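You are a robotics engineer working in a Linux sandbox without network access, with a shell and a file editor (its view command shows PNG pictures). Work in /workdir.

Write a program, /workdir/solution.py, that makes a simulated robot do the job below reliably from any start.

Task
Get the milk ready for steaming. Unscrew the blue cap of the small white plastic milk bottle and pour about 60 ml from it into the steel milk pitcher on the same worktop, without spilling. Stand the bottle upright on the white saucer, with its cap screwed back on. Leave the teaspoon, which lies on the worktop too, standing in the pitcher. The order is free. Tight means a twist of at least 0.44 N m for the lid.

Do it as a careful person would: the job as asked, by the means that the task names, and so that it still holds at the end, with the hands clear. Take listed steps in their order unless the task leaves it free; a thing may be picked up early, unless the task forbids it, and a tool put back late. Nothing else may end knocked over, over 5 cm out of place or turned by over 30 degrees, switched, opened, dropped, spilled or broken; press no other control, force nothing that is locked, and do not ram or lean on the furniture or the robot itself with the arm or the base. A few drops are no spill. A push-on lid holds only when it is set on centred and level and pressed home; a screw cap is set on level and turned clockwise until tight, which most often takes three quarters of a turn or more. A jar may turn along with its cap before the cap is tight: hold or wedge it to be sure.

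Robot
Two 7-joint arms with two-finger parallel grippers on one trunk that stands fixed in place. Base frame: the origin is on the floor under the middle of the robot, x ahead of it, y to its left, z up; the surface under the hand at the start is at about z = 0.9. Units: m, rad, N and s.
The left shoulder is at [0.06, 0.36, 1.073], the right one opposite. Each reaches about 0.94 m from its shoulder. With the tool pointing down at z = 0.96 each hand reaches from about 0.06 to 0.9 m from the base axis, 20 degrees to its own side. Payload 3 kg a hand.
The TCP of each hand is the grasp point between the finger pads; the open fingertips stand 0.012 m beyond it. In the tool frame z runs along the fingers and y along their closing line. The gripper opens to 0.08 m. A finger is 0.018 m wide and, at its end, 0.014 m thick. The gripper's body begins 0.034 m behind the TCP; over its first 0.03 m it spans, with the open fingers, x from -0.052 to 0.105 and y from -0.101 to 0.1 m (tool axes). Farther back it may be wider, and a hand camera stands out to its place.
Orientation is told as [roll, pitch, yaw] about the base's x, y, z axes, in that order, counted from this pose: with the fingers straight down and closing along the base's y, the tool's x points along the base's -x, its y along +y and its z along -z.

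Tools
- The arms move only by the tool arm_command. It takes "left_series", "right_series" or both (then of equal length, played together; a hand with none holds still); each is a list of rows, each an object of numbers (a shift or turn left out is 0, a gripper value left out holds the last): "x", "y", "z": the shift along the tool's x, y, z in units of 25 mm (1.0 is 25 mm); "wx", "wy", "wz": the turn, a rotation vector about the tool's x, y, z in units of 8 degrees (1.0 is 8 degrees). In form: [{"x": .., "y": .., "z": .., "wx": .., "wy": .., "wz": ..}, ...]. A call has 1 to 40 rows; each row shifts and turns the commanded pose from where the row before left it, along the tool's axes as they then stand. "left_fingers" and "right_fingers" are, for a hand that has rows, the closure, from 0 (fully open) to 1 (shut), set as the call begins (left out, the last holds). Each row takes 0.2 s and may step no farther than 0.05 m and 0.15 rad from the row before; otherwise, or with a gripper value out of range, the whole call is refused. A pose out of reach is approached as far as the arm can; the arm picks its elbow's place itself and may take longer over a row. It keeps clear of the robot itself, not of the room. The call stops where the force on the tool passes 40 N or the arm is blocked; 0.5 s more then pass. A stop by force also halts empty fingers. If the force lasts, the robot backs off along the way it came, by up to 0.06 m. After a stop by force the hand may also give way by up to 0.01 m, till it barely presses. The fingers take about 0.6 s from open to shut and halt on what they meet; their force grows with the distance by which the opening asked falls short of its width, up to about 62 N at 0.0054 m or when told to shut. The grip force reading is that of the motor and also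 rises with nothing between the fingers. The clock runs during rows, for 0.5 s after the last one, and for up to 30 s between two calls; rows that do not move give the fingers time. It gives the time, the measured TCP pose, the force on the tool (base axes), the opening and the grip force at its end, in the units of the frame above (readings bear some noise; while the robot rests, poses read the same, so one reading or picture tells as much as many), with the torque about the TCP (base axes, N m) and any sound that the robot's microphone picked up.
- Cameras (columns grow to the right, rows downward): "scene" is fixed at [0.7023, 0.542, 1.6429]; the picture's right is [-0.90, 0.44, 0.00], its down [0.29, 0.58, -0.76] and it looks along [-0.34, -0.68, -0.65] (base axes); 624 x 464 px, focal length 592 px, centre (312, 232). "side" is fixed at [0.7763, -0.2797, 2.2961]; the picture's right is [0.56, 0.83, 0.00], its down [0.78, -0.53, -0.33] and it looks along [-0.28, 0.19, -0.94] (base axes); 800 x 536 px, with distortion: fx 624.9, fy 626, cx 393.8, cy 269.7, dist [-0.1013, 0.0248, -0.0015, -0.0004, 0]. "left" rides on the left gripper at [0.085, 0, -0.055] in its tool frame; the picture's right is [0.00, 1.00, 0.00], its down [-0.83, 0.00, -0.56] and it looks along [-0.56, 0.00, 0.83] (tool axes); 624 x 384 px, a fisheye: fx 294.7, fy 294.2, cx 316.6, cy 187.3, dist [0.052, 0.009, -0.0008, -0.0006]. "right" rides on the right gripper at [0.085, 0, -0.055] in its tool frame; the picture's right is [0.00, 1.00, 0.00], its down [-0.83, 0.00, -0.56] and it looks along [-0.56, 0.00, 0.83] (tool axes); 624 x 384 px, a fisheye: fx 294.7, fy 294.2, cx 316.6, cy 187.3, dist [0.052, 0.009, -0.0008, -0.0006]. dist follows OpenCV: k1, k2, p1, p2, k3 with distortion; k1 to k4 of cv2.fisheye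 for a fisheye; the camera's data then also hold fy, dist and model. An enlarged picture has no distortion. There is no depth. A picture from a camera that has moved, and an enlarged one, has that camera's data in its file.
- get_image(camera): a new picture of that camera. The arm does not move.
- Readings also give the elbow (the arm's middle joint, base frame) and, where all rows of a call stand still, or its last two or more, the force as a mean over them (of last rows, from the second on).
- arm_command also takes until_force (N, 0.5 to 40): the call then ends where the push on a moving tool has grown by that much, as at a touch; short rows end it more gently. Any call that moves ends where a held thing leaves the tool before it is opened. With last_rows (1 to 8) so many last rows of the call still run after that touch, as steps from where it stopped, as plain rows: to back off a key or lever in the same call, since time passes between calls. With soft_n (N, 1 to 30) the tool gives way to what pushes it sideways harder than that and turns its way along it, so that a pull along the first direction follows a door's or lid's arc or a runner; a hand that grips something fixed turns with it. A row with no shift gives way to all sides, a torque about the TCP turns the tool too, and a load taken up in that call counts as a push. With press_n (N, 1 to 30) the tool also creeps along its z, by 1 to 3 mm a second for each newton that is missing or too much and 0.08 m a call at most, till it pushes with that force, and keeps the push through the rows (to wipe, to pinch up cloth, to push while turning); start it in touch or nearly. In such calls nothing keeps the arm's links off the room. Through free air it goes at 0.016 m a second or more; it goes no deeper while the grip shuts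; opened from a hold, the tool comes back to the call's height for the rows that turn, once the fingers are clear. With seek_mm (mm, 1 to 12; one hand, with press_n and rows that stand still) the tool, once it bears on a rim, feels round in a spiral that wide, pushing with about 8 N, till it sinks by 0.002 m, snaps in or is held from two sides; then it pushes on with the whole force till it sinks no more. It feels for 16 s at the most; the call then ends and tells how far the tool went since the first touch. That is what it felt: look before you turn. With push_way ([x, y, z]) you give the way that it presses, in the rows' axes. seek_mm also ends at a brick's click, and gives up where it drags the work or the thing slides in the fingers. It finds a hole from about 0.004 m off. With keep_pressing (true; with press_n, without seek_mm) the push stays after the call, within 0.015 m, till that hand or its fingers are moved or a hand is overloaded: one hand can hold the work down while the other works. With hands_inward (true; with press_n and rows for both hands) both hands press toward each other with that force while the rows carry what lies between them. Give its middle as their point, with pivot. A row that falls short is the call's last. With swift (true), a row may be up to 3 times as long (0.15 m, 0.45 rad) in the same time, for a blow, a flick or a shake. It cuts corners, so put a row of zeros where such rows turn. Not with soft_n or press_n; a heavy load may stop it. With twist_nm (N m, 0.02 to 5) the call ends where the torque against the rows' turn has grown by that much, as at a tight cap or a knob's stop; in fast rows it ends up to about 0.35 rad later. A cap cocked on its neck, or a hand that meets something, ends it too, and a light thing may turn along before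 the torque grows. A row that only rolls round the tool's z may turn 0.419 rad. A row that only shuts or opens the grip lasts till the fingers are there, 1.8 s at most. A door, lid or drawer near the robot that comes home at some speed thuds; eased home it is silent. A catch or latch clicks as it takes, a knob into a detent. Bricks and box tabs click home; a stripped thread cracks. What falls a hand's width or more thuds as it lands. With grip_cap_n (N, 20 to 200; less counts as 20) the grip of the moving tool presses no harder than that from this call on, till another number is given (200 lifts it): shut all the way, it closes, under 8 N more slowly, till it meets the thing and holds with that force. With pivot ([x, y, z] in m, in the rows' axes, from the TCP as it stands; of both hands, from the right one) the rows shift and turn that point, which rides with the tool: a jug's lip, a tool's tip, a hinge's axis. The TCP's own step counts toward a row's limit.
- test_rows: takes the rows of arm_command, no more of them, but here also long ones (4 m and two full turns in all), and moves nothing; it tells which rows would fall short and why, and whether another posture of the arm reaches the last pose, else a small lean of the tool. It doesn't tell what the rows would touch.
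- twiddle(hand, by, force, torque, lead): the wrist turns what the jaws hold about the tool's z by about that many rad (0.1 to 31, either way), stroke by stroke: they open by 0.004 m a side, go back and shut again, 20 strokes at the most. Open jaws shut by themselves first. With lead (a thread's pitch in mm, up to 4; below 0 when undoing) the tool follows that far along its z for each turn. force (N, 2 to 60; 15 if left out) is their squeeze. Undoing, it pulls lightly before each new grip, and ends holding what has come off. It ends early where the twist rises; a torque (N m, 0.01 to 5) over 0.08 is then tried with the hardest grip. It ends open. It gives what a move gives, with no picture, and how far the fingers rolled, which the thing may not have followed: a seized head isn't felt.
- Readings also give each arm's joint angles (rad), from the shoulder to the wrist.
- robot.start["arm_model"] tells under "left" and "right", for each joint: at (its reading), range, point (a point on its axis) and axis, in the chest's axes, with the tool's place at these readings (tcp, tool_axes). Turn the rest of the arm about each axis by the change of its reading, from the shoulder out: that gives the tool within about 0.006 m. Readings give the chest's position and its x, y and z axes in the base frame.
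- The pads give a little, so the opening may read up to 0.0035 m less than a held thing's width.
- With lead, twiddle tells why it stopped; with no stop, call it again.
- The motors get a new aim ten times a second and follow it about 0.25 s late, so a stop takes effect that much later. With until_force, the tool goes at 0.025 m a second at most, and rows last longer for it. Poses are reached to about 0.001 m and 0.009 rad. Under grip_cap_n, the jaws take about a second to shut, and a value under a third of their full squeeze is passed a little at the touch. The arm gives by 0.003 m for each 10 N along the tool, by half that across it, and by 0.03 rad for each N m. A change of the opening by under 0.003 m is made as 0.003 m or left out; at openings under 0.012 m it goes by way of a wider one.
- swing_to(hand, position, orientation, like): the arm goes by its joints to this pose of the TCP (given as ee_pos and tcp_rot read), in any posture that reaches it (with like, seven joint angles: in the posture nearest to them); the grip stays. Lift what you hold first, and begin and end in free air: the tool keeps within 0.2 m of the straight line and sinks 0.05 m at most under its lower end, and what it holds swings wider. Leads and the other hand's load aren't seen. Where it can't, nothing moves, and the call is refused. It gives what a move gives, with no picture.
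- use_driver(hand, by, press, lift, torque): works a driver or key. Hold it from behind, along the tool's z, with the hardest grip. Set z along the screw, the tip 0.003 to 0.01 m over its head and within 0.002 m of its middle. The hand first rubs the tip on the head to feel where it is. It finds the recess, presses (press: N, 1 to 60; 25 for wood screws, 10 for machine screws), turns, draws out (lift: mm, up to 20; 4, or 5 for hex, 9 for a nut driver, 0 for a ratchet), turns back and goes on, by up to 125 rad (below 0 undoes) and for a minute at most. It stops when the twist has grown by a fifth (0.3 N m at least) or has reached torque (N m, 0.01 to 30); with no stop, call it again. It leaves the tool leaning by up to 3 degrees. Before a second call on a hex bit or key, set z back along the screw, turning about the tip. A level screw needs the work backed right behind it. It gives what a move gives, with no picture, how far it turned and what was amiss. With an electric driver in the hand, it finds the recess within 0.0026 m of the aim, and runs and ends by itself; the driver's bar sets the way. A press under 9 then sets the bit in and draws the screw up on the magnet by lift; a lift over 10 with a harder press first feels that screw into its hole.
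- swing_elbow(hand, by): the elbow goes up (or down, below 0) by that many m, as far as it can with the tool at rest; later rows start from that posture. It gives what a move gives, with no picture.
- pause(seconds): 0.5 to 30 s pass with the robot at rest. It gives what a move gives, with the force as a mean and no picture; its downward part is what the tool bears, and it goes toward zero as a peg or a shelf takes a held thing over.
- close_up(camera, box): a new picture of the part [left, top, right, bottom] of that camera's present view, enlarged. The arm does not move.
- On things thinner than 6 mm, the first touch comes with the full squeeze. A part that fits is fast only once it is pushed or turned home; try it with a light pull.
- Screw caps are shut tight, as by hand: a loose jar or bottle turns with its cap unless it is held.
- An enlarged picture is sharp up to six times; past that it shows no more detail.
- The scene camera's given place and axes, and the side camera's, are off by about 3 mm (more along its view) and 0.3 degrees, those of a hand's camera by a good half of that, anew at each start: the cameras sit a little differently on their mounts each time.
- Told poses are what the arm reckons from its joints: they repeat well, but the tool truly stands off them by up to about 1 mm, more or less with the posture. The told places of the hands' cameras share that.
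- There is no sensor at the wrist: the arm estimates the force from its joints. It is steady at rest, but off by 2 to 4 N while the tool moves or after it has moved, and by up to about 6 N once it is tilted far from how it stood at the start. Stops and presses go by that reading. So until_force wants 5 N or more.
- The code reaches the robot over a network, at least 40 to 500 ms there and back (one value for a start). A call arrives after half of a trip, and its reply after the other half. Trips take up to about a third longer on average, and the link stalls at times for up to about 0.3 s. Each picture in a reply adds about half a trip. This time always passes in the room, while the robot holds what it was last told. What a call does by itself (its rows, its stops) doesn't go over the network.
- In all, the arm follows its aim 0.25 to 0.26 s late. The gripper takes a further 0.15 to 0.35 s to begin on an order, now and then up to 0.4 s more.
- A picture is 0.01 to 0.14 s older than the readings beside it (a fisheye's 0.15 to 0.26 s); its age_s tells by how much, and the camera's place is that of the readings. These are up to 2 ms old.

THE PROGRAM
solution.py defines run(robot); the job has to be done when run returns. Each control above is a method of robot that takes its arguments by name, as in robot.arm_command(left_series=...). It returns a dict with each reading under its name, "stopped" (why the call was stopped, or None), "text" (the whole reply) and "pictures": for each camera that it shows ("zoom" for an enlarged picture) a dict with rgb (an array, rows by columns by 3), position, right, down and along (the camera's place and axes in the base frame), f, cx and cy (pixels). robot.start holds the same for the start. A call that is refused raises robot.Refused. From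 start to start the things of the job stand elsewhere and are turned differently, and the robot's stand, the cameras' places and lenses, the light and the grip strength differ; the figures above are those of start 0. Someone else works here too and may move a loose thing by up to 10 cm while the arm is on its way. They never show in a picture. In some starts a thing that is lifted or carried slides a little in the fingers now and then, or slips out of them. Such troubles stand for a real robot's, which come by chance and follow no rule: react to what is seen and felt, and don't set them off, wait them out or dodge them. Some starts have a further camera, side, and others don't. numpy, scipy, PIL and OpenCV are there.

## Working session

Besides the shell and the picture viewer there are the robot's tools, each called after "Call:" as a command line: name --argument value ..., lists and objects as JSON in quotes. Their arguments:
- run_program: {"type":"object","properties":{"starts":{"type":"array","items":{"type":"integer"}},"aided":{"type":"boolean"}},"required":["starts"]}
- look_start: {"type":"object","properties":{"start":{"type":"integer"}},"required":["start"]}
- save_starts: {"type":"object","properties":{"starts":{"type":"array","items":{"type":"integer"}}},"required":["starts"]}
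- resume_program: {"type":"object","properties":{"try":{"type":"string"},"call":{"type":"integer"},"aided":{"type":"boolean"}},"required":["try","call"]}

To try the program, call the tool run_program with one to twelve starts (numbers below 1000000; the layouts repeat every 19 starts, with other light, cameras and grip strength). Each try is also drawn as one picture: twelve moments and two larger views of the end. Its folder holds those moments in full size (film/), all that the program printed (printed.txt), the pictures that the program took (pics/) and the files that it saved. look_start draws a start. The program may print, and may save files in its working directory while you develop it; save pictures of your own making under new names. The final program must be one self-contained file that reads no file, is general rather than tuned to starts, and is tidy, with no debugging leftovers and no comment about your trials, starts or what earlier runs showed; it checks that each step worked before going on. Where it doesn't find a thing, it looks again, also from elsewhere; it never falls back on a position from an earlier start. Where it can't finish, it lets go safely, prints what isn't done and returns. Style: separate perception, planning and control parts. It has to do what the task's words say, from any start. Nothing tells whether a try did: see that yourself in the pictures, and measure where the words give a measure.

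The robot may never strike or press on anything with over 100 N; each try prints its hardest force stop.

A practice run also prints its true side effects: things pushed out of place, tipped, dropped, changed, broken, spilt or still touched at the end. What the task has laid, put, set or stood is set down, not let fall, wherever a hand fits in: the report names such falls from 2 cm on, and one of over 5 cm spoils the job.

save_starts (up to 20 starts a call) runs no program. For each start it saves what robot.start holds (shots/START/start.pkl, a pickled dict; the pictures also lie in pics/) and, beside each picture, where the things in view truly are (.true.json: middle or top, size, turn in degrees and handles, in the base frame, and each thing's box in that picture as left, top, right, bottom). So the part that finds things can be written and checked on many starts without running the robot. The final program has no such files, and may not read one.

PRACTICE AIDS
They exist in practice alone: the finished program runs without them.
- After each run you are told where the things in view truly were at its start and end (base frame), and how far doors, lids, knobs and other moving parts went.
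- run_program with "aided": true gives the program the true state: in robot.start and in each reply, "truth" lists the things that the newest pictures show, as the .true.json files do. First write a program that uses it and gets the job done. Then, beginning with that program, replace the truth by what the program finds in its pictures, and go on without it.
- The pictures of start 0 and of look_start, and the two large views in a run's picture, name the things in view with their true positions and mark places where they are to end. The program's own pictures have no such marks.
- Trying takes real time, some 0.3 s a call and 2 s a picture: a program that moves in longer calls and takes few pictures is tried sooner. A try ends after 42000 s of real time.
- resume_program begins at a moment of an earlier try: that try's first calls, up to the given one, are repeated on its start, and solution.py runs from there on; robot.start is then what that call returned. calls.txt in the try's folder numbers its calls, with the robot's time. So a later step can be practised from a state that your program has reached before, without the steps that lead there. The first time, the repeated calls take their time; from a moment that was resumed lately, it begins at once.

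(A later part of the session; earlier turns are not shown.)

```bash
cd /workdir/dev && wc -l s_*.py && cat s_a.py s_d.py
```

```text
  114 s_a.py
  175 s_b.py
  258 s_c.py
  395 s_d.py
  137 s_e.py
  534 s_f.py
 1613 total
"""Get the milk ready for steaming.

The left hand lifts the bottle by its cap and the right hand takes its body. The left hand unscrews
the cap and watches the level in the pitcher while the right hand pours. The cap is screwed on again,
the bottle is stood on the saucer and the teaspoon is stood in the pitcher.

Parts: geometry, perception (pictures to places), planning (places to poses), control (poses to
motion) and the job, which strings them together. Units are m, rad, N and ml, in the base frame.
"""
import itertools

import cv2
import numpy as np
from scipy.optimize import least_squares
from scipy.spatial.distance import cdist
from scipy.spatial.transform import Rotation

# ======================================================================================= geometry

X, Y, Z = np.eye(3)
DOWN = np.diag([-1.0, 1.0, -1.0])
HANDS = ('left', 'right')
TABLE = 0.9
CAMERA = np.array([0.085, 0, -0.055])


def unit(vector):
    return vector / np.linalg.norm(vector)


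def level(angle):
    """The horizontal unit vector (or vectors) at this bearing."""
    return np.stack([np.cos(angle), np.sin(angle), np.zeros_like(angle, dtype=float)], -1)


def bearing(vector):
    return np.arctan2(vector[1], vector[0])


def wrap(angle):
    return (angle + np.pi) % (2 * np.pi) - np.pi


def turn(axis, angle):
    return Rotation.from_rotvec(np.asarray(axis, float) * angle).as_matrix()


def at_height(point, z):
    return np.array([point[0], point[1], z])


def apart(first, second):
    """The distance between two points as seen from above."""
    return np.hypot(first[0] - second[0], first[1] - second[1])


def pose_at(position, heading=0.0, pitch=0.0, roll=0.0):
    """A tool pose as six numbers that can be blended: position, heading and tilt.

    With no tilt the fingers point down and the camera looks along the heading; pitch swings the
    fingers that way too."""
    return np.r_[position, heading, roll, -pitch]


def axes_of(pose):
    return turn(Z, pose[3]) @ turn([pose[4], pose[5], 0], 1.0) @ DOWN


def pose_of(position, axes, heading_near):
    _, _, z, w = Rotation.from_matrix(axes @ DOWN).as_quat()
    heading = heading_near + wrap(2 * np.arctan2(z, w) - heading_near)
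    return np.r_[position, heading, Rotation.from_matrix(turn(Z, -heading) @ axes @ DOWN).as_rotvec()[:2]]


def shifted(pose, shift):
    return pose + np.r_[shift, 0, 0, 0]


def to_base(pose, local):
    return pose[:3] + local @ axes_of(pose).T


def to_tool(pose, point):
    return (point - pose[:3]) @ axes_of(pose)


def steps_between(first, second, stride, swing):
    change = second - first
    angle = abs(change[3]) + np.linalg.norm(change[4:])
    return max(1, int(np.ceil(max(np.linalg.norm(change[:3]) / stride, angle / swing))))


def balls_at(pose, balls):
    """Balls (x, y, z, radius) that ride with the tool, in the base frame."""
    return np.c_[to_base(pose, balls[:, :3]), balls[:, 3]]


def other(hand):
    return HANDS[hand == 'left']


def finger_balls(gap):
    return np.array([(0, side * (gap / 2 + out), z, radius) for side in (1, -1)
                     for out, z, radius in ((0.007, 0.004, 0.011), (0.009, -0.008, 0.012),
                                            (0.016, -0.02, 0.012), (0.02, -0.031, 0.012))])


HAND_BALLS = np.array(
    [(0, y, -0.056, 0.025) for y in np.linspace(-0.08, 0.08, 7)]
    + [(0, y, -0.088, 0.033) for y in np.linspace(-0.072, 0.072, 5)]
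    + [(-0.035, 0, -0.07, 0.026), (0.055, 0, -0.09, 0.015), (0.092, 0, -0.066, 0.026),
       (0, 0.06, -0.125, 0.04), (0, -0.06, -0.125, 0.04), (0, 0, -0.14, 0.05), (0, 0, -0.2, 0.055)])


# ======================================================================================= planning

BOTTLE_HEIGHT, LIP_RADIUS = 0.153, 0.018
BOTTLE_PROFILE = ([0, 0.1, 0.112, 0.123, 0.133, 0.139, 0.14, BOTTLE_HEIGHT],
                  [0.036, 0.036, 0.033, 0.027, 0.021, 0.021, LIP_RADIUS, LIP_RADIUS])
CAP_GRASP, SAUCER_FLOOR, PITCHER_FLOOR = 0.152, 0.008, 0.005
CRUISE, CARRY = 1.16, 1.19
TARGET_ML = 60
TILTS = np.radians(np.arange(20, 91, 2.5))
NO_LOAD = np.zeros((0, 4))
PARK = {'left': pose_at([0.42, 0.34, 1.38]), 'right': pose_at([0.42, -0.55, 1.37])}
# Where the bottle's lip is while both hands work on it, and the right hand's pose for that.
MEETING = np.array([0.52, 0.0455, 1.242])
STATION = pose_at(MEETING - [0, 0.0055, 0.092], np.pi / 2, np.pi / 2)
# The right hand comes from afar, so that its elbow stays up and its shoulder keeps clear of its stops.
WAY_IN = [pose_at([0.66, -0.2, 1.26], 0.8), shifted(STATION, -0.09 * Y)]
ASIDE = pose_at([0.52, -0.48, 1.38], 1.0, np.pi / 2)
SWEEP = [np.array([x, y, TABLE, 0]) for x in (0.4, 0.62, 0.84) for y in (0.17, -0.05, -0.27)]
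SURVEY = [{'left': pose_at([x, 0.12, z], heading, pitch), 'right': pose_at([x, -0.22, z], -heading, pitch)}
          for x, z, heading, pitch in ((0.42, 1.27, 0, -0.35), (0.48, 1.28, 1.0, -0.2), (0.56, 1.24, 0, -0.25),
                                       (0.64, 1.25, -1.4, -0.3), (0.72, 1.19, 0, 0))]
# Pinches of the spoon: how far from its middle, then the hand's heading, pitch, roll and skew in degrees.
# To stand the spoon, the hand has to lean well back over its end; to carry it, any pinch will do.
PINCHES = {'square': ([-0.032], [180], [-35, -42, -28], [0], [0]),
           'stand': ([-0.032], [180], [-35, -42, -28], [0], [0, 12, -12]),
           'carry': ([-0.02, -0.005, 0.01], [0, 180], [0, 15, -15, 30, -30], [0, 10, -10, 20, -20],
                     [0, 20, -20, 40, -40])}
BOTTLE_BALLS = [(-0.006, 0.025), (-0.022, 0.028), (-0.05, 0.039), (-0.075, 0.039), (-0.1, 0.039), (-0.128, 0.045)]
LOAD_BALLS = {'bottle': BOTTLE_BALLS, 'body': BOTTLE_BALLS, 'cap': [(-0.008, 0.024)],
              'spoon': [(0.013, 0.015), (0.03, 0.015), (0.05, 0.007), (0.065, 0.007), (0.08, 0.007)]}


class Hold:
    """How a hand holds the bottle (by its cap), the bottle's body, the cap or the spoon.

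    Each has its z axis up when it is upright, and its origin at the cap's top, the bottle's lip or
    the spoon's tip."""

    def __init__(self, name, pose, axes, origin):
        self.name, self.axes, self.origin = name, axes_of(pose).T @ axes, to_tool(pose, origin)
        self.balls = np.array([np.r_[self.origin + z * self.axes[:, 2], radius] for z, radius in LOAD_BALLS[name]])

    def place(self, pose):
        """The thing's axes and origin with the hand at this pose."""
        return axes_of(pose) @ self.axes, to_base(pose, self.origin)

    def pose_for(self, origin, heading, tilt=0.0):
        """The hand's pose that puts the thing there, with its top tilted toward the heading."""
        axes = turn(Z, heading) @ turn(Y, tilt) @ self.axes.T
        return pose_of(origin - axes @ self.origin, axes, heading)


def cylinders_of(name, place):
    """Upright cylinders (x, y, radius, top) that cover a thing."""
    parts = {'bottle': [(0, 0.037, 0.125), (0, 0.023, CAP_TOP)],
             'saucer': [(0, SAUCER_RADIUS, 0.018)],
             'cap': [(0, CAP_RADIUS, CAP_HEIGHT)],
             'pitcher': [(0, 0.042, 0.05), (0, 0.035, RIM_HEIGHT), (0.028, 0.012, RIM_HEIGHT),
                         (-0.046, 0.011, 0.095), (-0.066, 0.011, 0.09)],
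             'spoon': [(along, 0.016, 0.014) for along in np.linspace(-0.056, 0.056, 5)]}[name]
    return [np.r_[(place[:3] + along * level(place[3]))[:2], radius, place[2] + top]
            for along, radius, top in parts]


class Room:
    """What is known of the worktop: where the things on it are, and how much room there is."""

    def __init__(self, places, bare, open_space):
        self.places, self.bare, self.open_space = places, bare, open_space

    def clearance(self, balls, ignore=()):
        """The least distance from the balls to the things."""
        x, y, radius, top = np.array([part for name, place in self.places.items() if name not in ignore
                                      for part in cylinders_of(name, place)] + [(0, 0, 0, 0)]).T
        sideways = np.maximum(np.hypot(balls[:, :1] - x, balls[:, 1:2] - y) - radius, 0)
        return (np.hypot(sideways, np.maximum(balls[:, 2:3] - top, 0)) - balls[:, 3:]).min()

    def crowding(self, balls):
        """A cost for coming near the clutter, whose height isn't known."""
        gap = self.open_space[WORKTOP.cells(balls)] - balls[:, 3]
        low = np.clip((1.26 - (balls[:, 2] - balls[:, 3])) / 0.12, 0, 1)
        return 12 * np.max(low * np.clip(1 - gap / 0.07, 0, None) ** 2)

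    def free_spots(self, radius):
        """Bare spots in front of the robot with this much room around them."""
        spots = np.array(list(itertools.product(np.arange(0.42, 0.71, 0.04), np.arange(-0.24, 0.17, 0.04), [TABLE])))
        return [spot for spot in spots if self.bare[WORKTOP.cells(spot)] > radius
                and self.clearance(np.r_[spot, radius][None]) > 0]


class Arm:
    """The kinematics of one arm, which follows a path with as little motion of its joints as it can."""

    def __init__(self, start, hand):
        model, chest = start['arm_model'][hand], np.array(start['chest axes']).T
        self.at = np.array(model['at'])
        self.low, self.high = np.array(model['range']).T
        self.points = np.array(model['point']) @ chest.T + start['chest position']
        self.spindles = np.array([unit(chest @ axis) for axis in model['axis']])
        self.tcp = chest @ model['tcp'] + start['chest position']
        self.axes = Rotation.from_matrix(chest @ np.array(model['tool_axes']).T).as_matrix()
        self.shoulder = self.points[0]
        self.side = 1 if hand == 'left' else -1

    def forward(self, joints):
        turns = Rotation.from_rotvec(self.spindles * (joints - self.at)[:, None]).as_matrix()
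        rotation, offset, points, spindles = np.eye(3), np.zeros(3), np.empty((7, 3)), np.empty((7, 3))
        for i in range(7):
            points[i], spindles[i] = rotation @ self.points[i] + offset, rotation @ self.spindles[i]
            rotation = rotation @ turns[i]
            offset = points[i] - rotation @ self.points[i]
        return rotation @ self.tcp + offset, rotation @ self.axes, points, spindles

    def inverse(self, pose, joints):
        """The joints near these that reach the pose, with the joints' places; None if there are none."""
        goal = axes_of(pose)
        for _ in range(12):
            tcp, axes, points, spindles = self.forward(joints)
            error = np.r_[pose[:3] - tcp, 0.3 * Rotation.from_matrix(goal @ axes.T).as_rotvec()]
            if np.linalg.norm(error) < 0.001:
                return joints, points
            jacobian = np.vstack([np.cross(spindles, tcp - points).T, 0.3 * spindles.T])
            step = jacobian.T @ np.linalg.solve(jacobian @ jacobian.T + 2e-4 * np.eye(6), error)
            joints = np.clip(joints + step * min(1, 0.4 / np.abs(step).max()), self.low + 0.05, self.high - 0.05)
        return None

    def trace(self, joints, poses):
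        """How strained the arm gets along these poses, and balls that cover its forearm on the way."""
        strain, balls = 0, []
        for pose in poses:
            solution = self.inverse(pose, joints)
            if solution is None:
                return None
            joints, points = solution
            margin = min((joints - self.low).min(), (self.high - joints).min(), joints[3] - 0.4)
            strain = max(strain, 3 * max(0, 1 - margin / 0.4) ** 2)
            balls += [np.r_[point, 0.065] for point in np.linspace(points[3], points[5], 6)]
        return strain, np.array(balls)

    def wound(self, pose):
        """The same pose, with its heading counted so that the wrist can turn to it."""
        middle = bearing(pose[:3] - self.shoulder) - self.side * np.pi / 4
        return np.r_[pose[:3], middle + wrap(pose[3] - middle), pose[4:]]

    def stretch(self, pose):
        along = axes_of(pose)[:, 2]
        way = pose[:3] - 0.207 * along - self.shoulder
        return np.linalg.norm(way - 0.088 * unit(way - (way @ along) * along))

    def drawn_in(self, pose):
        """The pose, moved toward the shoulder as far as it takes to reach it with ease."""
        while self.stretch(pose) > 0.7 and apart(pose, self.shoulder) > 0.3:
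            pose = shifted(pose, 0.005 * level(bearing(self.shoulder - pose[:3])))
        return pose

    def route(self, start, goal, height):
        """Poses that lead from one pose to another: up to this height, across and down."""
        if apart(start, goal) < 0.03 and np.abs(goal - start)[3:].max() < 0.3:
            return [goal]
        ends = [self.drawn_in(np.r_[at_height(pose, max(pose[2], height)), pose[3:]]) for pose in (start, goal)]
        return [ends[0]] * int(start[2] < height - 0.01) + [ends[1]] * int(goal[2] < height - 0.01) + [goal]


def densely(poses, stride=0.04, swing=0.2):
    return [poses[0]] + [pose for first, second in zip(poses, poses[1:])
                         for pose in np.linspace(first, second, steps_between(first, second, stride, swing) + 1)[1:]]


class Option:
    """One way to do a step: the poses that a hand goes through, and what speaks against it."""

    def __init__(self, hand, poses, cost, load=NO_LOAD, gap=0.08, ignore=(), height=CRUISE, **details):
        self.hand, self.poses, self.cost = hand, poses, cost
        self.load, self.gap, self.ignore, self.height = load, gap, ignore, height
        self.__dict__.update(details)

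    def balls(self, poses):
        own = np.vstack([HAND_BALLS, NO_LOAD if self.gap is None else finger_balls(self.gap), self.load])
        return np.vstack([balls_at(pose, own) for pose in poses])

    def follow(self, before, after):
        """Carries the poses along with a thing that has moved from one place to another."""
        swing = wrap(after[3] - before[3])
        self.poses = [np.r_[after[:3] + turn(Z, swing) @ (pose[:3] - before[:3]), pose[3] + swing, pose[4:]]
                      for pose in self.poses]

    def adapt(self, before, after):
        """Changes the poses so that a thing that has slid from one hold to another still gets there."""
        for i, pose in enumerate(self.poses):
            axes, origin = before.place(pose)
            self.poses[i] = pose_of(origin - axes @ after.axes.T @ after.origin, axes @ after.axes.T, pose[3])


def least_gap(first, second):
    return (cdist(first[:, :3], second[:, :3]) - first[:, 3:] - second[:, 3]).min(initial=np.inf)


class Planner:
    """Lists the ways to do each step, and ranks them."""

    def __init__(self, start):
        self.arms = {hand: Arm(start, hand) for hand in HANDS}
        self.room = None

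    def rough_cost(self, option, avoid):
        """The cost of an option as far as the hand's own poses tell it; infinite if it can't be done."""
        arm = self.arms[option.hand]
        if max(arm.stretch(pose) for pose in option.poses) > 0.716:
            return np.inf
        balls = option.balls(densely(option.poses, 0.025))
        gap = min(self.room.clearance(balls, option.ignore), least_gap(balls, avoid) - 0.025)
        return option.cost + 6 * max(0, 1 - gap / 0.025) ** 2 + self.room.crowding(balls) if gap > 0.002 else np.inf

    def rank(self, options, state, avoid, enough=12):
        """The options that the arms can carry out from their present (pose, joints), best first.

        `avoid` holds, for each hand, the balls that it has to keep clear of."""
        rough = [(self.rough_cost(option, avoid[option.hand]), option) for option in options]
        ranked = []
        for least, option in sorted(rough, key=lambda entry: entry[0]):
            if least == np.inf or len(ranked) >= enough and least > min(each.cost for each in ranked):
                break
            arm, (pose, joints) = self.arms[option.hand], state[option.hand]
            unwind = arm.wound(option.poses[0]) - option.poses[0]
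            option.poses = [each + unwind for each in option.poses]
            option.route = arm.route(pose, option.poses[0], option.height)
            path = densely([pose] + option.route + option.poses[1:])[1:]
            traced = arm.trace(joints, path)
            if traced is not None:
                strain, balls = traced[0], np.vstack([option.balls(path), traced[1]])
                if least_gap(balls, avoid[option.hand]) > 0.01:
                    option.cost = least + 0.5 * self.room.crowding(balls) + strain
                    ranked.append(option)
        return sorted(ranked, key=lambda option: option.cost)

    def facing(self, hand, point):
        return bearing(point[:3] - self.arms[hand].shoulder)

    def viewpoints(self, hand, name, load, attempt):
        """Poses from which a hand looks down at a thing, from elsewhere at each attempt."""
        place, height = self.room.places[name], 1.2 + 0.07 * (attempt // 3)
        back, aside = ((0, 0), (0.03, 0.1), (0.03, -0.1), (0.12, 0), (-0.06, -0.1), (-0.06, 0.1))[attempt]
        for swing in np.radians([0, 30, -30, 60, -60]):
            heading = self.facing(hand, place) + swing
            position = at_height(place, height) + aside * level(heading + np.pi / 2) - back * level(heading)
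            yield Option(hand, [self.arms[hand].drawn_in(pose_at(position, heading))], abs(swing), load,
                         ignore=list(self.room.places), height=height)

    def lookouts(self, hand, toward, sides, blockers):
        """Poses to the sides of a bearing from which a hand sees into the pitcher, past some balls."""
        pitcher = self.room.places['pitcher']
        for side, slope, reach in itertools.product(np.radians(np.arange(-sides, sides + 1, 15)), np.radians([52, 60]),
                                                    (0.27, 0.32)):
            way = level(toward + side)
            eye = pitcher[:3] + 0.07 * Z + reach * (np.cos(slope) * way + np.sin(slope) * Z)
            if least_gap(np.linspace(np.r_[eye, 0], np.r_[pitcher[:3] + RIM_HEIGHT * Z, 0.02], 12), blockers) > 0:
                pose = pose_at(np.zeros(3), bearing(-way), np.radians(68) - slope)
                spout = max(0, 1 - abs(wrap(bearing(-way) - pitcher[3])) / 1.0)
                cost = abs(abs(side) - 1.1) + spout + 4 * slope + 5 * reach
                yield Option(hand, [shifted(pose, eye - to_base(pose, CAMERA))], cost, gap=2 * CAP_RADIUS, height=1.28)

    # ---- the bottle, by its cap

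    def cap_pitch(self, hand, *places):
        """The least pitch of the hand with which it reaches the cap at all these places, or None."""
        for pitch in 0, 0.25, 0.5:
            poses = [pose_at(at_height(place, place[2] + CAP_GRASP + 0.03), self.facing(hand, place), pitch)
                     for place in places]
            if max(self.arms[hand].stretch(pose) for pose in poses) < 0.707:
                return pitch
        return None

    def cap_grasps(self, hand, name, onward):
        """Grasps from above of the cap, which lies loose or sits on the bottle."""
        place = self.room.places[name]
        height, pitch = {'bottle': (CAP_GRASP, self.cap_pitch(hand, place, *onward) or 0), 'cap': (0.0135, 0)}[name]
        for swing in np.radians([0, 25, -25, 50, -50, 80, -80, 110, -110]):
            grasp = pose_at(place[:3] + height * Z, self.facing(hand, place) + swing, pitch)
            hover = self.arms[hand].drawn_in(shifted(grasp, 0.09 * Z))
            yield Option(hand, [hover, shifted(grasp, 0.03 * Z), grasp], abs(swing), gap=0.07, ignore=[name])

    def settings(self, hand, hold, spots):
        """Ways to put what a hand holds down on one of the (spot, cost)."""
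        height, tilt, swings = {'bottle': (CAP_TOP, 0, 60), 'cap': (CAP_HEIGHT, 0, 60),
                                'spoon': (SPOON_TIP[2], np.pi / 2, 180)}[hold.name]
        for (spot, cost), swing in itertools.product(spots, np.radians(np.arange(-swings, swings + 1, 30))):
            heading = self.facing(hand, spot) + swing
            place = np.r_[spot, heading + np.pi]
            end = hold.pose_for(spot + height * Z - SPOON_TIP[0] * np.sin(tilt) * level(heading), heading, tilt)
            hover = self.arms[hand].drawn_in(shifted(end, 0.06 * Z))
            total = cost + 0.5 * abs(wrap(end[3] - self.facing(hand, spot)))
            if hold.name == 'spoon':
                total += min(self.rough_cost(grasp, NO_LOAD) for grasp in self.spoon_grasps(place, 'square'))
            yield Option(hand, [hover, shifted(end, 0.02 * Z), end], total, hold.balls, 2 * CAP_RADIUS,
                         ['saucer'] * bool(spot[2] > TABLE), CARRY, place=place)

    def relay_spots(self, radius, goal):
        """Roomy spots that both hands reach, the nearer to a goal the better."""
        spots = [(spot, 8 * apart(spot, goal) + 20 * max(0, 0.14 - self.room.clearance(np.r_[spot, 0][None])))
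                 for spot in self.room.free_spots(radius)
                 if all(self.cap_pitch(hand, spot) == 0 for hand in HANDS)]
        return sorted(spots, key=lambda entry: entry[1])[:12]

    # ---- pouring

    def pour_pose(self, hold, heading, tilt):
        """The pose that tilts the bottle so far, with its lip as low over the pitcher as is safe."""
        pitcher = self.room.places['pitcher']
        ahead, _, up = (turn(Z, heading) @ turn(Y, tilt)).T
        mouth = pitcher[:3] + RIM_HEIGHT * Z - 0.013 * level(heading) - LIP_RADIUS * ahead
        walls = [ring(wall_radius(z) + 0.001, z) for z in np.arange(0.03, RIM_HEIGHT, 0.005)]
        handle = [(-x, y, 0.094) for x in np.arange(0.03, 0.078, 0.004) for y in (-0.008, 0, 0.008)]
        surface = pitcher[:3] + np.vstack(walls + [rim(-np.pi, np.pi, 120), handle]) @ turn(Z, pitcher[3]).T
        for rise in np.arange(0.016, 0.2, 0.001):
            way = surface - mouth - rise * Z
            height = way @ up + BOTTLE_HEIGHT
            radial = np.linalg.norm(np.cross(way, up), axis=1) - np.interp(height, *BOTTLE_PROFILE)
            beyond = np.maximum(-height, height - BOTTLE_HEIGHT)
            if np.hypot(np.maximum(radial, 0), np.maximum(beyond, 0)).min() > 0.006:
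                break
        return hold.pose_for(mouth + rise * Z, heading, tilt), rise

    def pours(self, hold):
        pitcher = self.room.places['pitcher']
        for swing in np.radians(np.arange(10, 121, 10)):
            heading = self.facing('right', pitcher) + swing
            poses, rises = zip(*[self.pour_pose(hold, heading, tilt) for tilt in np.radians([20, 40, 60, 85])])
            entry = hold.pose_for(at_height(hold.place(poses[0])[1], MEETING[2] - 0.02), heading, 0.15)
            stretch = max(self.arms['right'].stretch(pose) for pose in poses)
            cost = abs(swing - 1.0) + 200 * rises[2] + 20 * max(0, stretch - 0.55)
            yield Option('right', [entry, *poses], cost, gap=0.072, ignore=['spoon'], height=entry[2], heading=heading)

    # ---- the spoon

    def spoon_grasps(self, spoon, kind):
        """Pinches of the handle of a spoon that lies at this place."""
        for hand, along, *angles in itertools.product(HANDS, *PINCHES[kind]):
            flip, pitch, roll, skew = np.radians(angles)
            gap = 0.022 + 0.03 * abs(np.tan(skew))
            grasp = pose_at(np.zeros(3), spoon[3] + flip + skew, pitch, roll)
            corners = itertools.product((-0.009, 0.009), (-gap / 2 - 0.014, gap / 2 + 0.014), [0.012])
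            lift = 0.001 - to_base(grasp, np.array(list(corners)))[:, 2].min()
            pinch = to_base(grasp, np.array([0.009 * np.sign(pitch), 0, 0.012]))
            if pinch[2] + lift > spoon_height(along) - 0.002:
                continue
            middle = spoon[:3] + along * level(spoon[3])
            grasp = shifted(grasp, middle - at_height(pinch, -lift))
            if (balls_at(grasp, HAND_BALLS) @ [0, 0, 1, -1]).min() < TABLE + 0.002:
                continue
            tip = middle + (SPOON_TIP[0] - along) * level(spoon[3] + skew) + SPOON_TIP[2] * Z
            hold = Hold('spoon', grasp, turn(Z, spoon[3] + skew + np.pi) @ turn(Y, np.pi / 2), tip)
            hover = self.arms[hand].drawn_in(shifted(grasp, 0.14 * Z))
            cost = 8 * abs(skew) + 6 * abs(roll) + 2 * abs(angles[1] - PINCHES[kind][2][0]) / 57 + 10 * abs(along)
            yield Option(hand, [hover, shifted(grasp, 0.025 * Z), grasp], cost, gap=gap, ignore=['spoon'], hold=hold)

    def spoon_standings(self, hand, hold):
        """Ways to stand the held spoon on the pitcher's floor, leaning a little."""
        pitcher = self.room.places['pitcher']
        for swing in np.radians(np.arange(-180, 180, 20)):
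            heading = self.facing(hand, pitcher) + swing
            end = hold.pose_for(pitcher[:3] + PITCHER_FLOOR * Z - 0.02 * level(heading), heading, np.radians(9))
            up = hold.place(end)[0][:, 2]
            yield Option(hand, [shifted(end, 0.125 * up), shifted(end, 0.015 * up), end], 0.3 * abs(swing),
                         gap=None, height=1.21, heading=heading)


def bottle_capacity(tilt):
    """The ml that stay in the bottle at this tilt."""
    heights = np.linspace(0, BOTTLE_HEIGHT, 200)
    radius = np.interp(heights, *BOTTLE_PROFILE) - 0.001
    cut = np.clip(((heights - BOTTLE_HEIGHT) / np.tan(tilt) + radius[-1]) / radius, -1, 1)
    return np.mean(radius ** 2 * (np.arccos(cut) - cut * np.sqrt(1 - cut ** 2))) * BOTTLE_HEIGHT * 1e6


class Dosing:
    """Steers the bottle's tilt so that the flow eases off as the pitcher fills."""

    def __init__(self, tilt, clock, poured):
        self.capacities = np.array([bottle_capacity(each) for each in TILTS])
        self.tilt, self.clock, self.poured = tilt, clock, poured

    def update(self, clock, poured):
        """Takes a new reading and sets the next tilt. If the target will be met before the next
        reading, tells in how many seconds the bottle has to start tilting back."""
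        cycle, gain = clock - self.clock, max(poured - self.poured, 0)
        self.clock, self.poured = clock, poured
        flow, missing = gain / cycle, TARGET_ML - poured
        wait = missing / max(flow, 0.1) - 0.2 - 0.5 * cycle
        if wait < cycle:
            return max(wait, 0)
        wanted = np.clip(missing / (2.5 * cycle), 2, 8)
        capacity = np.interp(self.tilt, TILTS, self.capacities) - np.clip(gain + 2.5 * (wanted - flow), -5, 20)
        self.tilt = min(np.interp(-capacity, -self.capacities, TILTS), self.tilt + np.radians(8))
        return None
```

```bash
cd /workdir/dev && cat s_e.py wrap.py lg.sh build.sh
```

```text
# ======================================================================================== control

class Trouble(Exception):
    """A step didn't work."""


class Body:
    """Moves the robot's arms, fingers and cameras, and keeps its latest readings."""

    def __init__(self, robot):
        self.robot, self.readings = robot, robot.start
        self.heading = dict.fromkeys(HANDS, 0.0)
        self.trim = dict.fromkeys(HANDS, np.zeros(6))
        self.hold = dict.fromkeys(HANDS)

    def call(self, control, **arguments):
        try:
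            reply = getattr(self.robot, control)(**arguments)
        except self.robot.Refused as refusal:
            raise Trouble(f'the robot refused a call ({refusal})') from refusal
        if 'left_ee_pos' in reply:
            self.readings = reply
        return reply

    def pose(self, hand):
        axes = Rotation.from_euler('xyz', self.readings[hand + '_tcp_rot']).as_matrix() @ DOWN
        return pose_of(self.readings[hand + '_ee_pos'], axes, self.heading[hand])

    def state(self):
        return {hand: (self.pose(hand), np.array(self.readings[hand + '_joint angles'])) for hand in HANDS}

    def gap(self, hand):
        return self.readings[hand + '_finger_gap']

    def holds(self, hand):
        return self.hold[hand] and self.hold[hand].name

    def holder(self, name):
        return next((hand for hand in HANDS if self.holds(hand) == name), None)

    def load(self, hand):
        return self.hold[hand].balls if self.hold[hand] else NO_LOAD

    def balls(self, hand):
        return balls_at(self.pose(hand), np.vstack([HAND_BALLS, finger_balls(self.gap(hand)), self.load(hand)]))

    def rows(self, hand, poses):
        rows = []
        for first, second in zip([self.pose(hand)] + poses, poses):
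            axes = axes_of(first)
            shift = (second - first)[:3] @ axes / 0.025
            swing = Rotation.from_matrix(axes.T @ axes_of(second)).as_rotvec() / np.radians(8)
            rows.append(dict(zip(('x', 'y', 'z', 'wx', 'wy', 'wz'), map(float, [*shift, *swing]))))
        return rows

    def can_follow(self, hand, poses):
        """Whether the robot itself finds that the hand can go through these poses."""
        path = densely([self.pose(hand)] + poses, 0.3, 0.7)[1:]
        try:
            reply = self.call('test_rows', **{hand + '_series': self.rows(hand, path)})
        except Trouble:
            return False
        return 'would fall short' not in reply['text']

    def play(self, paths, **options):
        """Takes the hands through equally long lists of poses, a row each; tells why they stopped."""
        count = len(next(iter(paths.values())))
        for first in range(0, count, 40):
            parts = {hand: path[first:first + 40] for hand, path in paths.items()}
            reply = self.call('arm_command', **options,
                              **{hand + '_series': self.rows(hand, part) for hand, part in parts.items()})
            self.heading.update({hand: part[-1][3] for hand, part in parts.items()})
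            if reply['stopped']:
                return reply['stopped']
        return None

    def eased(self, hand, poses, pace, count=None):
        """Poses for the rows that lead through these, gently starting and stopping at each."""
        path = []
        for first, second in zip([self.pose(hand)] + poses, poses):
            rows = count or steps_between(first, second, 0.031 * pace, 0.093 * pace) + 1
            path += [first + (second - first) * (1 - np.cos(np.pi * k / rows)) / 2 for k in range(1, rows + 1)]
        return path

    def move(self, hand, *poses, pace=1.0):
        pace *= {'body': 0.55, 'bottle': 0.7, 'spoon': 0.8}.get(self.holds(hand), 1)
        stopped = self.play({hand: self.eased(hand, list(poses), pace) + [poses[-1]]})
        miss = self.pose(hand) - poses[-1]
        if stopped or np.linalg.norm(miss[:3]) > 0.006 or np.linalg.norm(miss[3:]) > 0.06:
            raise Trouble(f'the {hand} hand did not get where it was sent ({stopped or "it fell short"})')

    def move_both(self, goals):
        count = max(len(self.eased(hand, [goal], 1.0)) for hand, goal in goals.items())
        stopped = self.play({hand: self.eased(hand, [goal], 1.0, count) + [goal] for hand, goal in goals.items()})
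        if stopped:
            raise Trouble(f'the hands were stopped ({stopped})')

    def touch(self, hand, goal, force=6.0):
        """Moves slowly toward a pose until the hand meets something; tells whether it did."""
        start = self.pose(hand)
        path = list(np.linspace(start, goal, steps_between(start, goal, 0.002, 0.05) + 1)[1:])
        return bool(self.play({hand: path}, until_force=force))

    def fingers(self, hand, gap, force=200, rows=5):
        self.call('arm_command', **{hand + '_series': [{'x': 0}] * rows, hand + '_fingers': 1 - gap / 0.08},
                  grip_cap_n=force)
        return self.gap(hand)

    def grip(self, hand, force):
        return self.fingers(hand, 0, force, 9)

    def twiddle(self, hand, **arguments):
        before = self.readings[hand + '_joint angles'][6]
        reply = self.call('twiddle', hand=hand, **arguments)
        self.heading[hand] += (reply[hand + '_joint angles'][6] - before) * (1 if hand == 'left' else -1)
        return reply

    def seen(self, picture, hand):
        own = np.vstack([HAND_BALLS[:7], finger_balls(self.gap(hand)), self.load(hand)])
        hidden = np.vstack([balls_at(self.pose(hand), own), self.balls(other(hand))])
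        return View(picture, hand, self.trim[hand]).hide(hidden)

    def look(self, hand):
        return self.seen(self.call('get_image', camera=hand)['pictures'][hand], hand)

    def zoom(self, wide, point, radius):
        """An enlarged picture of what lies around a point in a hand's wide view; None if out of sight."""
        middle, half = wide.project(point), radius / wide.pixel_size(point)
        size = np.array(wide.grey.shape[::-1])
        if ((middle < 0.3 * half) | (middle > size - 0.3 * half)).any():
            return None
        return self.zoom_box(wide.camera, np.r_[np.maximum(middle - half, 0), np.minimum(middle + half, size)])

    def zoom_box(self, hand, box):
        return self.seen(self.call('close_up', camera=hand, box=[int(edge) for edge in box])['pictures']['zoom'], hand)




# ---------------------------------------------------------------- dev only
import pickle, traceback, time, sys
np.set_printoptions(precision=4, suppress=True, linewidth=220)
LOG = open('log.txt', 'w')
def log(*a): print(*a, file=LOG, flush=True)
TRUTH = {}
class Proxy:
    def __init__(s, r): s.r = r; s.start = r.start; s.Refused = r.Refused; s.n = 0; s.last = r.start; s.shown = {}; s.note(r.start)
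    def note(s, o):
        for t in o.get('truth') or []:
            TRUTH[t['name']] = t
            if t['name'] in ('milk bottle', 'lid', 'teaspoon', 'milk pitcher', 'saucer'):
                k = (t['centre'], t['yaw'], t['tilt'])
                if s.shown.get(t['name']) != k: s.shown[t['name']] = k; log('      T', t['name'], *k)
    def __getattr__(s, name):
        def f(**kw):
            s.n += 1
            fr = [x.name for x in traceback.extract_stack() if x.name in vars(Job)]
            short = {k: (len(v) if k.endswith('series') else np.round(v, 3).tolist() if isinstance(v, float) else v) for k, v in kw.items()}
            try: o = getattr(s.r, name)(**kw)
            except Exception as e: log(s.n, name, short, 'REFUSED', e); raise
            if name == 'test_rows':
                if 'short' in o['text']: log(s.n, 'test', o['text'][:200])
                return o
            if 'left_ee_pos' in o: s.last = o
            l = s.last
            hs = [h for h in HANDS if h + '_series' in kw or kw.get('hand') == h]
            log(s.n, f"t={l['clock']:.1f}", '/'.join(fr[-2:]), name, str(short).replace("'", '').replace('_series', ''), *[f"| {h[0]} {l[h+'_ee_pos']} {l[h+'_tcp_rot']} F{l[h+'_contact_force']} g{l[h+'_finger_gap']} {l[h+'_gripper_force']} el{np.round(l[h+'_elbow'],2).tolist()}" for h in hs], '| STOP ' + str(o['stopped']) if o.get('stopped') else '')
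            if name == 'twiddle' or o.get('stopped') or 'sound' in o['text']: log('   ', {k: v for k, v in o.items() if k not in ('text', 'pictures', 'truth', 'clock', 'stopped') and not any(w in k for w in ('chest', 'joint', 'elbow', 'left_', 'right_'))}, [l[h + '_ft_torque'] for h in hs])
            s.note(o)
            return o
        return f
_seen = Body.seen
def seen(self, picture, hand):
    v = _seen(self, picture, hand); v.n = self.robot.n
    pickle.dump(dict(pic=picture, hand=hand, trim=self.trim[hand], free=np.packbits(v.free), pose={h: self.pose(h) for h in HANDS}, gap={h: self.gap(h) for h in HANDS}, truth={k: t for k, t in TRUTH.items() if k in ('milk bottle', 'lid', 'teaspoon', 'milk pitcher', 'saucer')}, clock=self.readings['clock'], state=self.state(), where=[x.name for x in traceback.extract_stack() if x.name in vars(Job)], places=dict(JOB[0].places), hold={h: k and (k.name, k.axes, k.origin) for h, k in self.hold.items()}), open(f'v{v.n:03d}.pkl', 'wb'))
    return v
Body.seen = seen
JOB = []
_init = Job.__init__
def init(self, robot): _init(self, robot); JOB.append(self)
Job.__init__ = init
_refine = refine
def refine(name, view, place):
    p, f = _refine(name, view, place)
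    if JOB[0].planner.room: log('   refine', name, p, round(f, 2))
    return p, f
_held = locate_held
def locate_held(name, view, axes, origin, hinge):
    a, o, f = _held(name, view, axes, origin, hinge)
    log('   held', name, 'shift', ((o - origin) * 1e3).round(1), 'swing', round(np.degrees(Rotation.from_matrix(a @ axes.T).as_rotvec() @ hinge), 1), 'at', o, 'fit', round(f, 2)); return a, o, f
_ml = milk_level
def milk_level(*a):
    h, sc = _ml(*a); b = JOB[0].body; log('   level', round(h * 1e3, 1), 'ml', round(milk_below(h), 1), 'score', round(sc, 2), 'tilt', round(np.degrees(np.arccos(b.hold['right'].place(b.pose('right'))[0][2, 2])), 1), 't', b.readings['clock']); return h, sc
_hc = handle_contrast
def handle_contrast(*a):
    c = _hc(*a); log('   contrast', c); return c
_trouble = Trouble.__init__
def trouble(self, *a): _trouble(self, *a); log('   TROUBLE', *a)
Trouble.__init__ = trouble
_choose = Job.choose
def choose(self, *a, **k):
    t = time.time(); o = _choose(self, *a, **k)
    log('   choose', o and (o.hand, o.poses[-1], float(round(o.cost, 2))), round(time.time() - t, 1), 's'); return o
Job.choose = choose
_survey = Job.survey
def survey(self, *a):
    _survey(self, *a); log('   survey', self.places, {h: t * 1e3 for h, t in self.body.trim.items()})
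    r = self.planner.room; pickle.dump(dict(places=dict(r.places), bare=r.bare, open=r.open_space, trim=self.body.trim, start={k: v for k, v in self.body.robot.start.items() if k != 'pictures'}), open('room.pkl', 'wb'))
Job.survey = survey
def resumed(robot, name, call):
    import glob
    P = Proxy(robot); P.n = call; R = pickle.load(open(f'/workdir/runs/{name}/room.pkl', 'rb'))
    st = P.start; P.start = R['start']; job = Job(P); P.start = st; b = job.body; b.readings = st; b.trim = R['trim']
    f = [f for f in sorted(glob.glob(f'/workdir/runs/{name}/v*.pkl')) if int(f[-7:-4]) <= call][-1]; d = pickle.load(open(f, 'rb'))
    job.places.update(d['places']); job.planner.room = Room(job.places, R['bare'], R['open'])
    for h in HANDS:
        b.heading[h] = d['pose'][h][3]
        if d['hold'][h] and b.gap(h) < 0.075:
            p = d['pose'][h]; n, a, o = d['hold'][h]; b.hold[h] = Hold(n, p, axes_of(p) @ a, to_base(p, o))
    pickle.dump(R, open('room.pkl', 'wb'))
    return job
_run = run
def run(robot):
    try: _run(Proxy(robot))
    except Exception: log(traceback.format_exc()); print(traceback.format_exc()[-300:])
#!/bin/bash
# lg.sh run from to
awk -v a=$2 -v b=$3 '/^[0-9]+ /{n=$1} n>=a&&n<=b' /workdir/runs/$1/log.txt | grep -v "get_image\|close_up\|{'stopped in" | sed -E 's/arm_command //; s/ el\[[^]]*\]//; s/grip_cap_n/cap/; s/np.float64//; s/array//g; s/; the commanded.*//; s/stopped in row/row/; s/the force on the tool changed by as much as was asked/touch/' | cut -c1-${4:-210}
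#!/bin/bash
# build.sh [extra dev files...]  (no args = final, clean)
cd /workdir/dev; cat s_?.py "$@" > ../solution.py; python3 -c "import ast;ast.parse(open('/workdir/solution.py').read())"; wc -l ../solution.py
```

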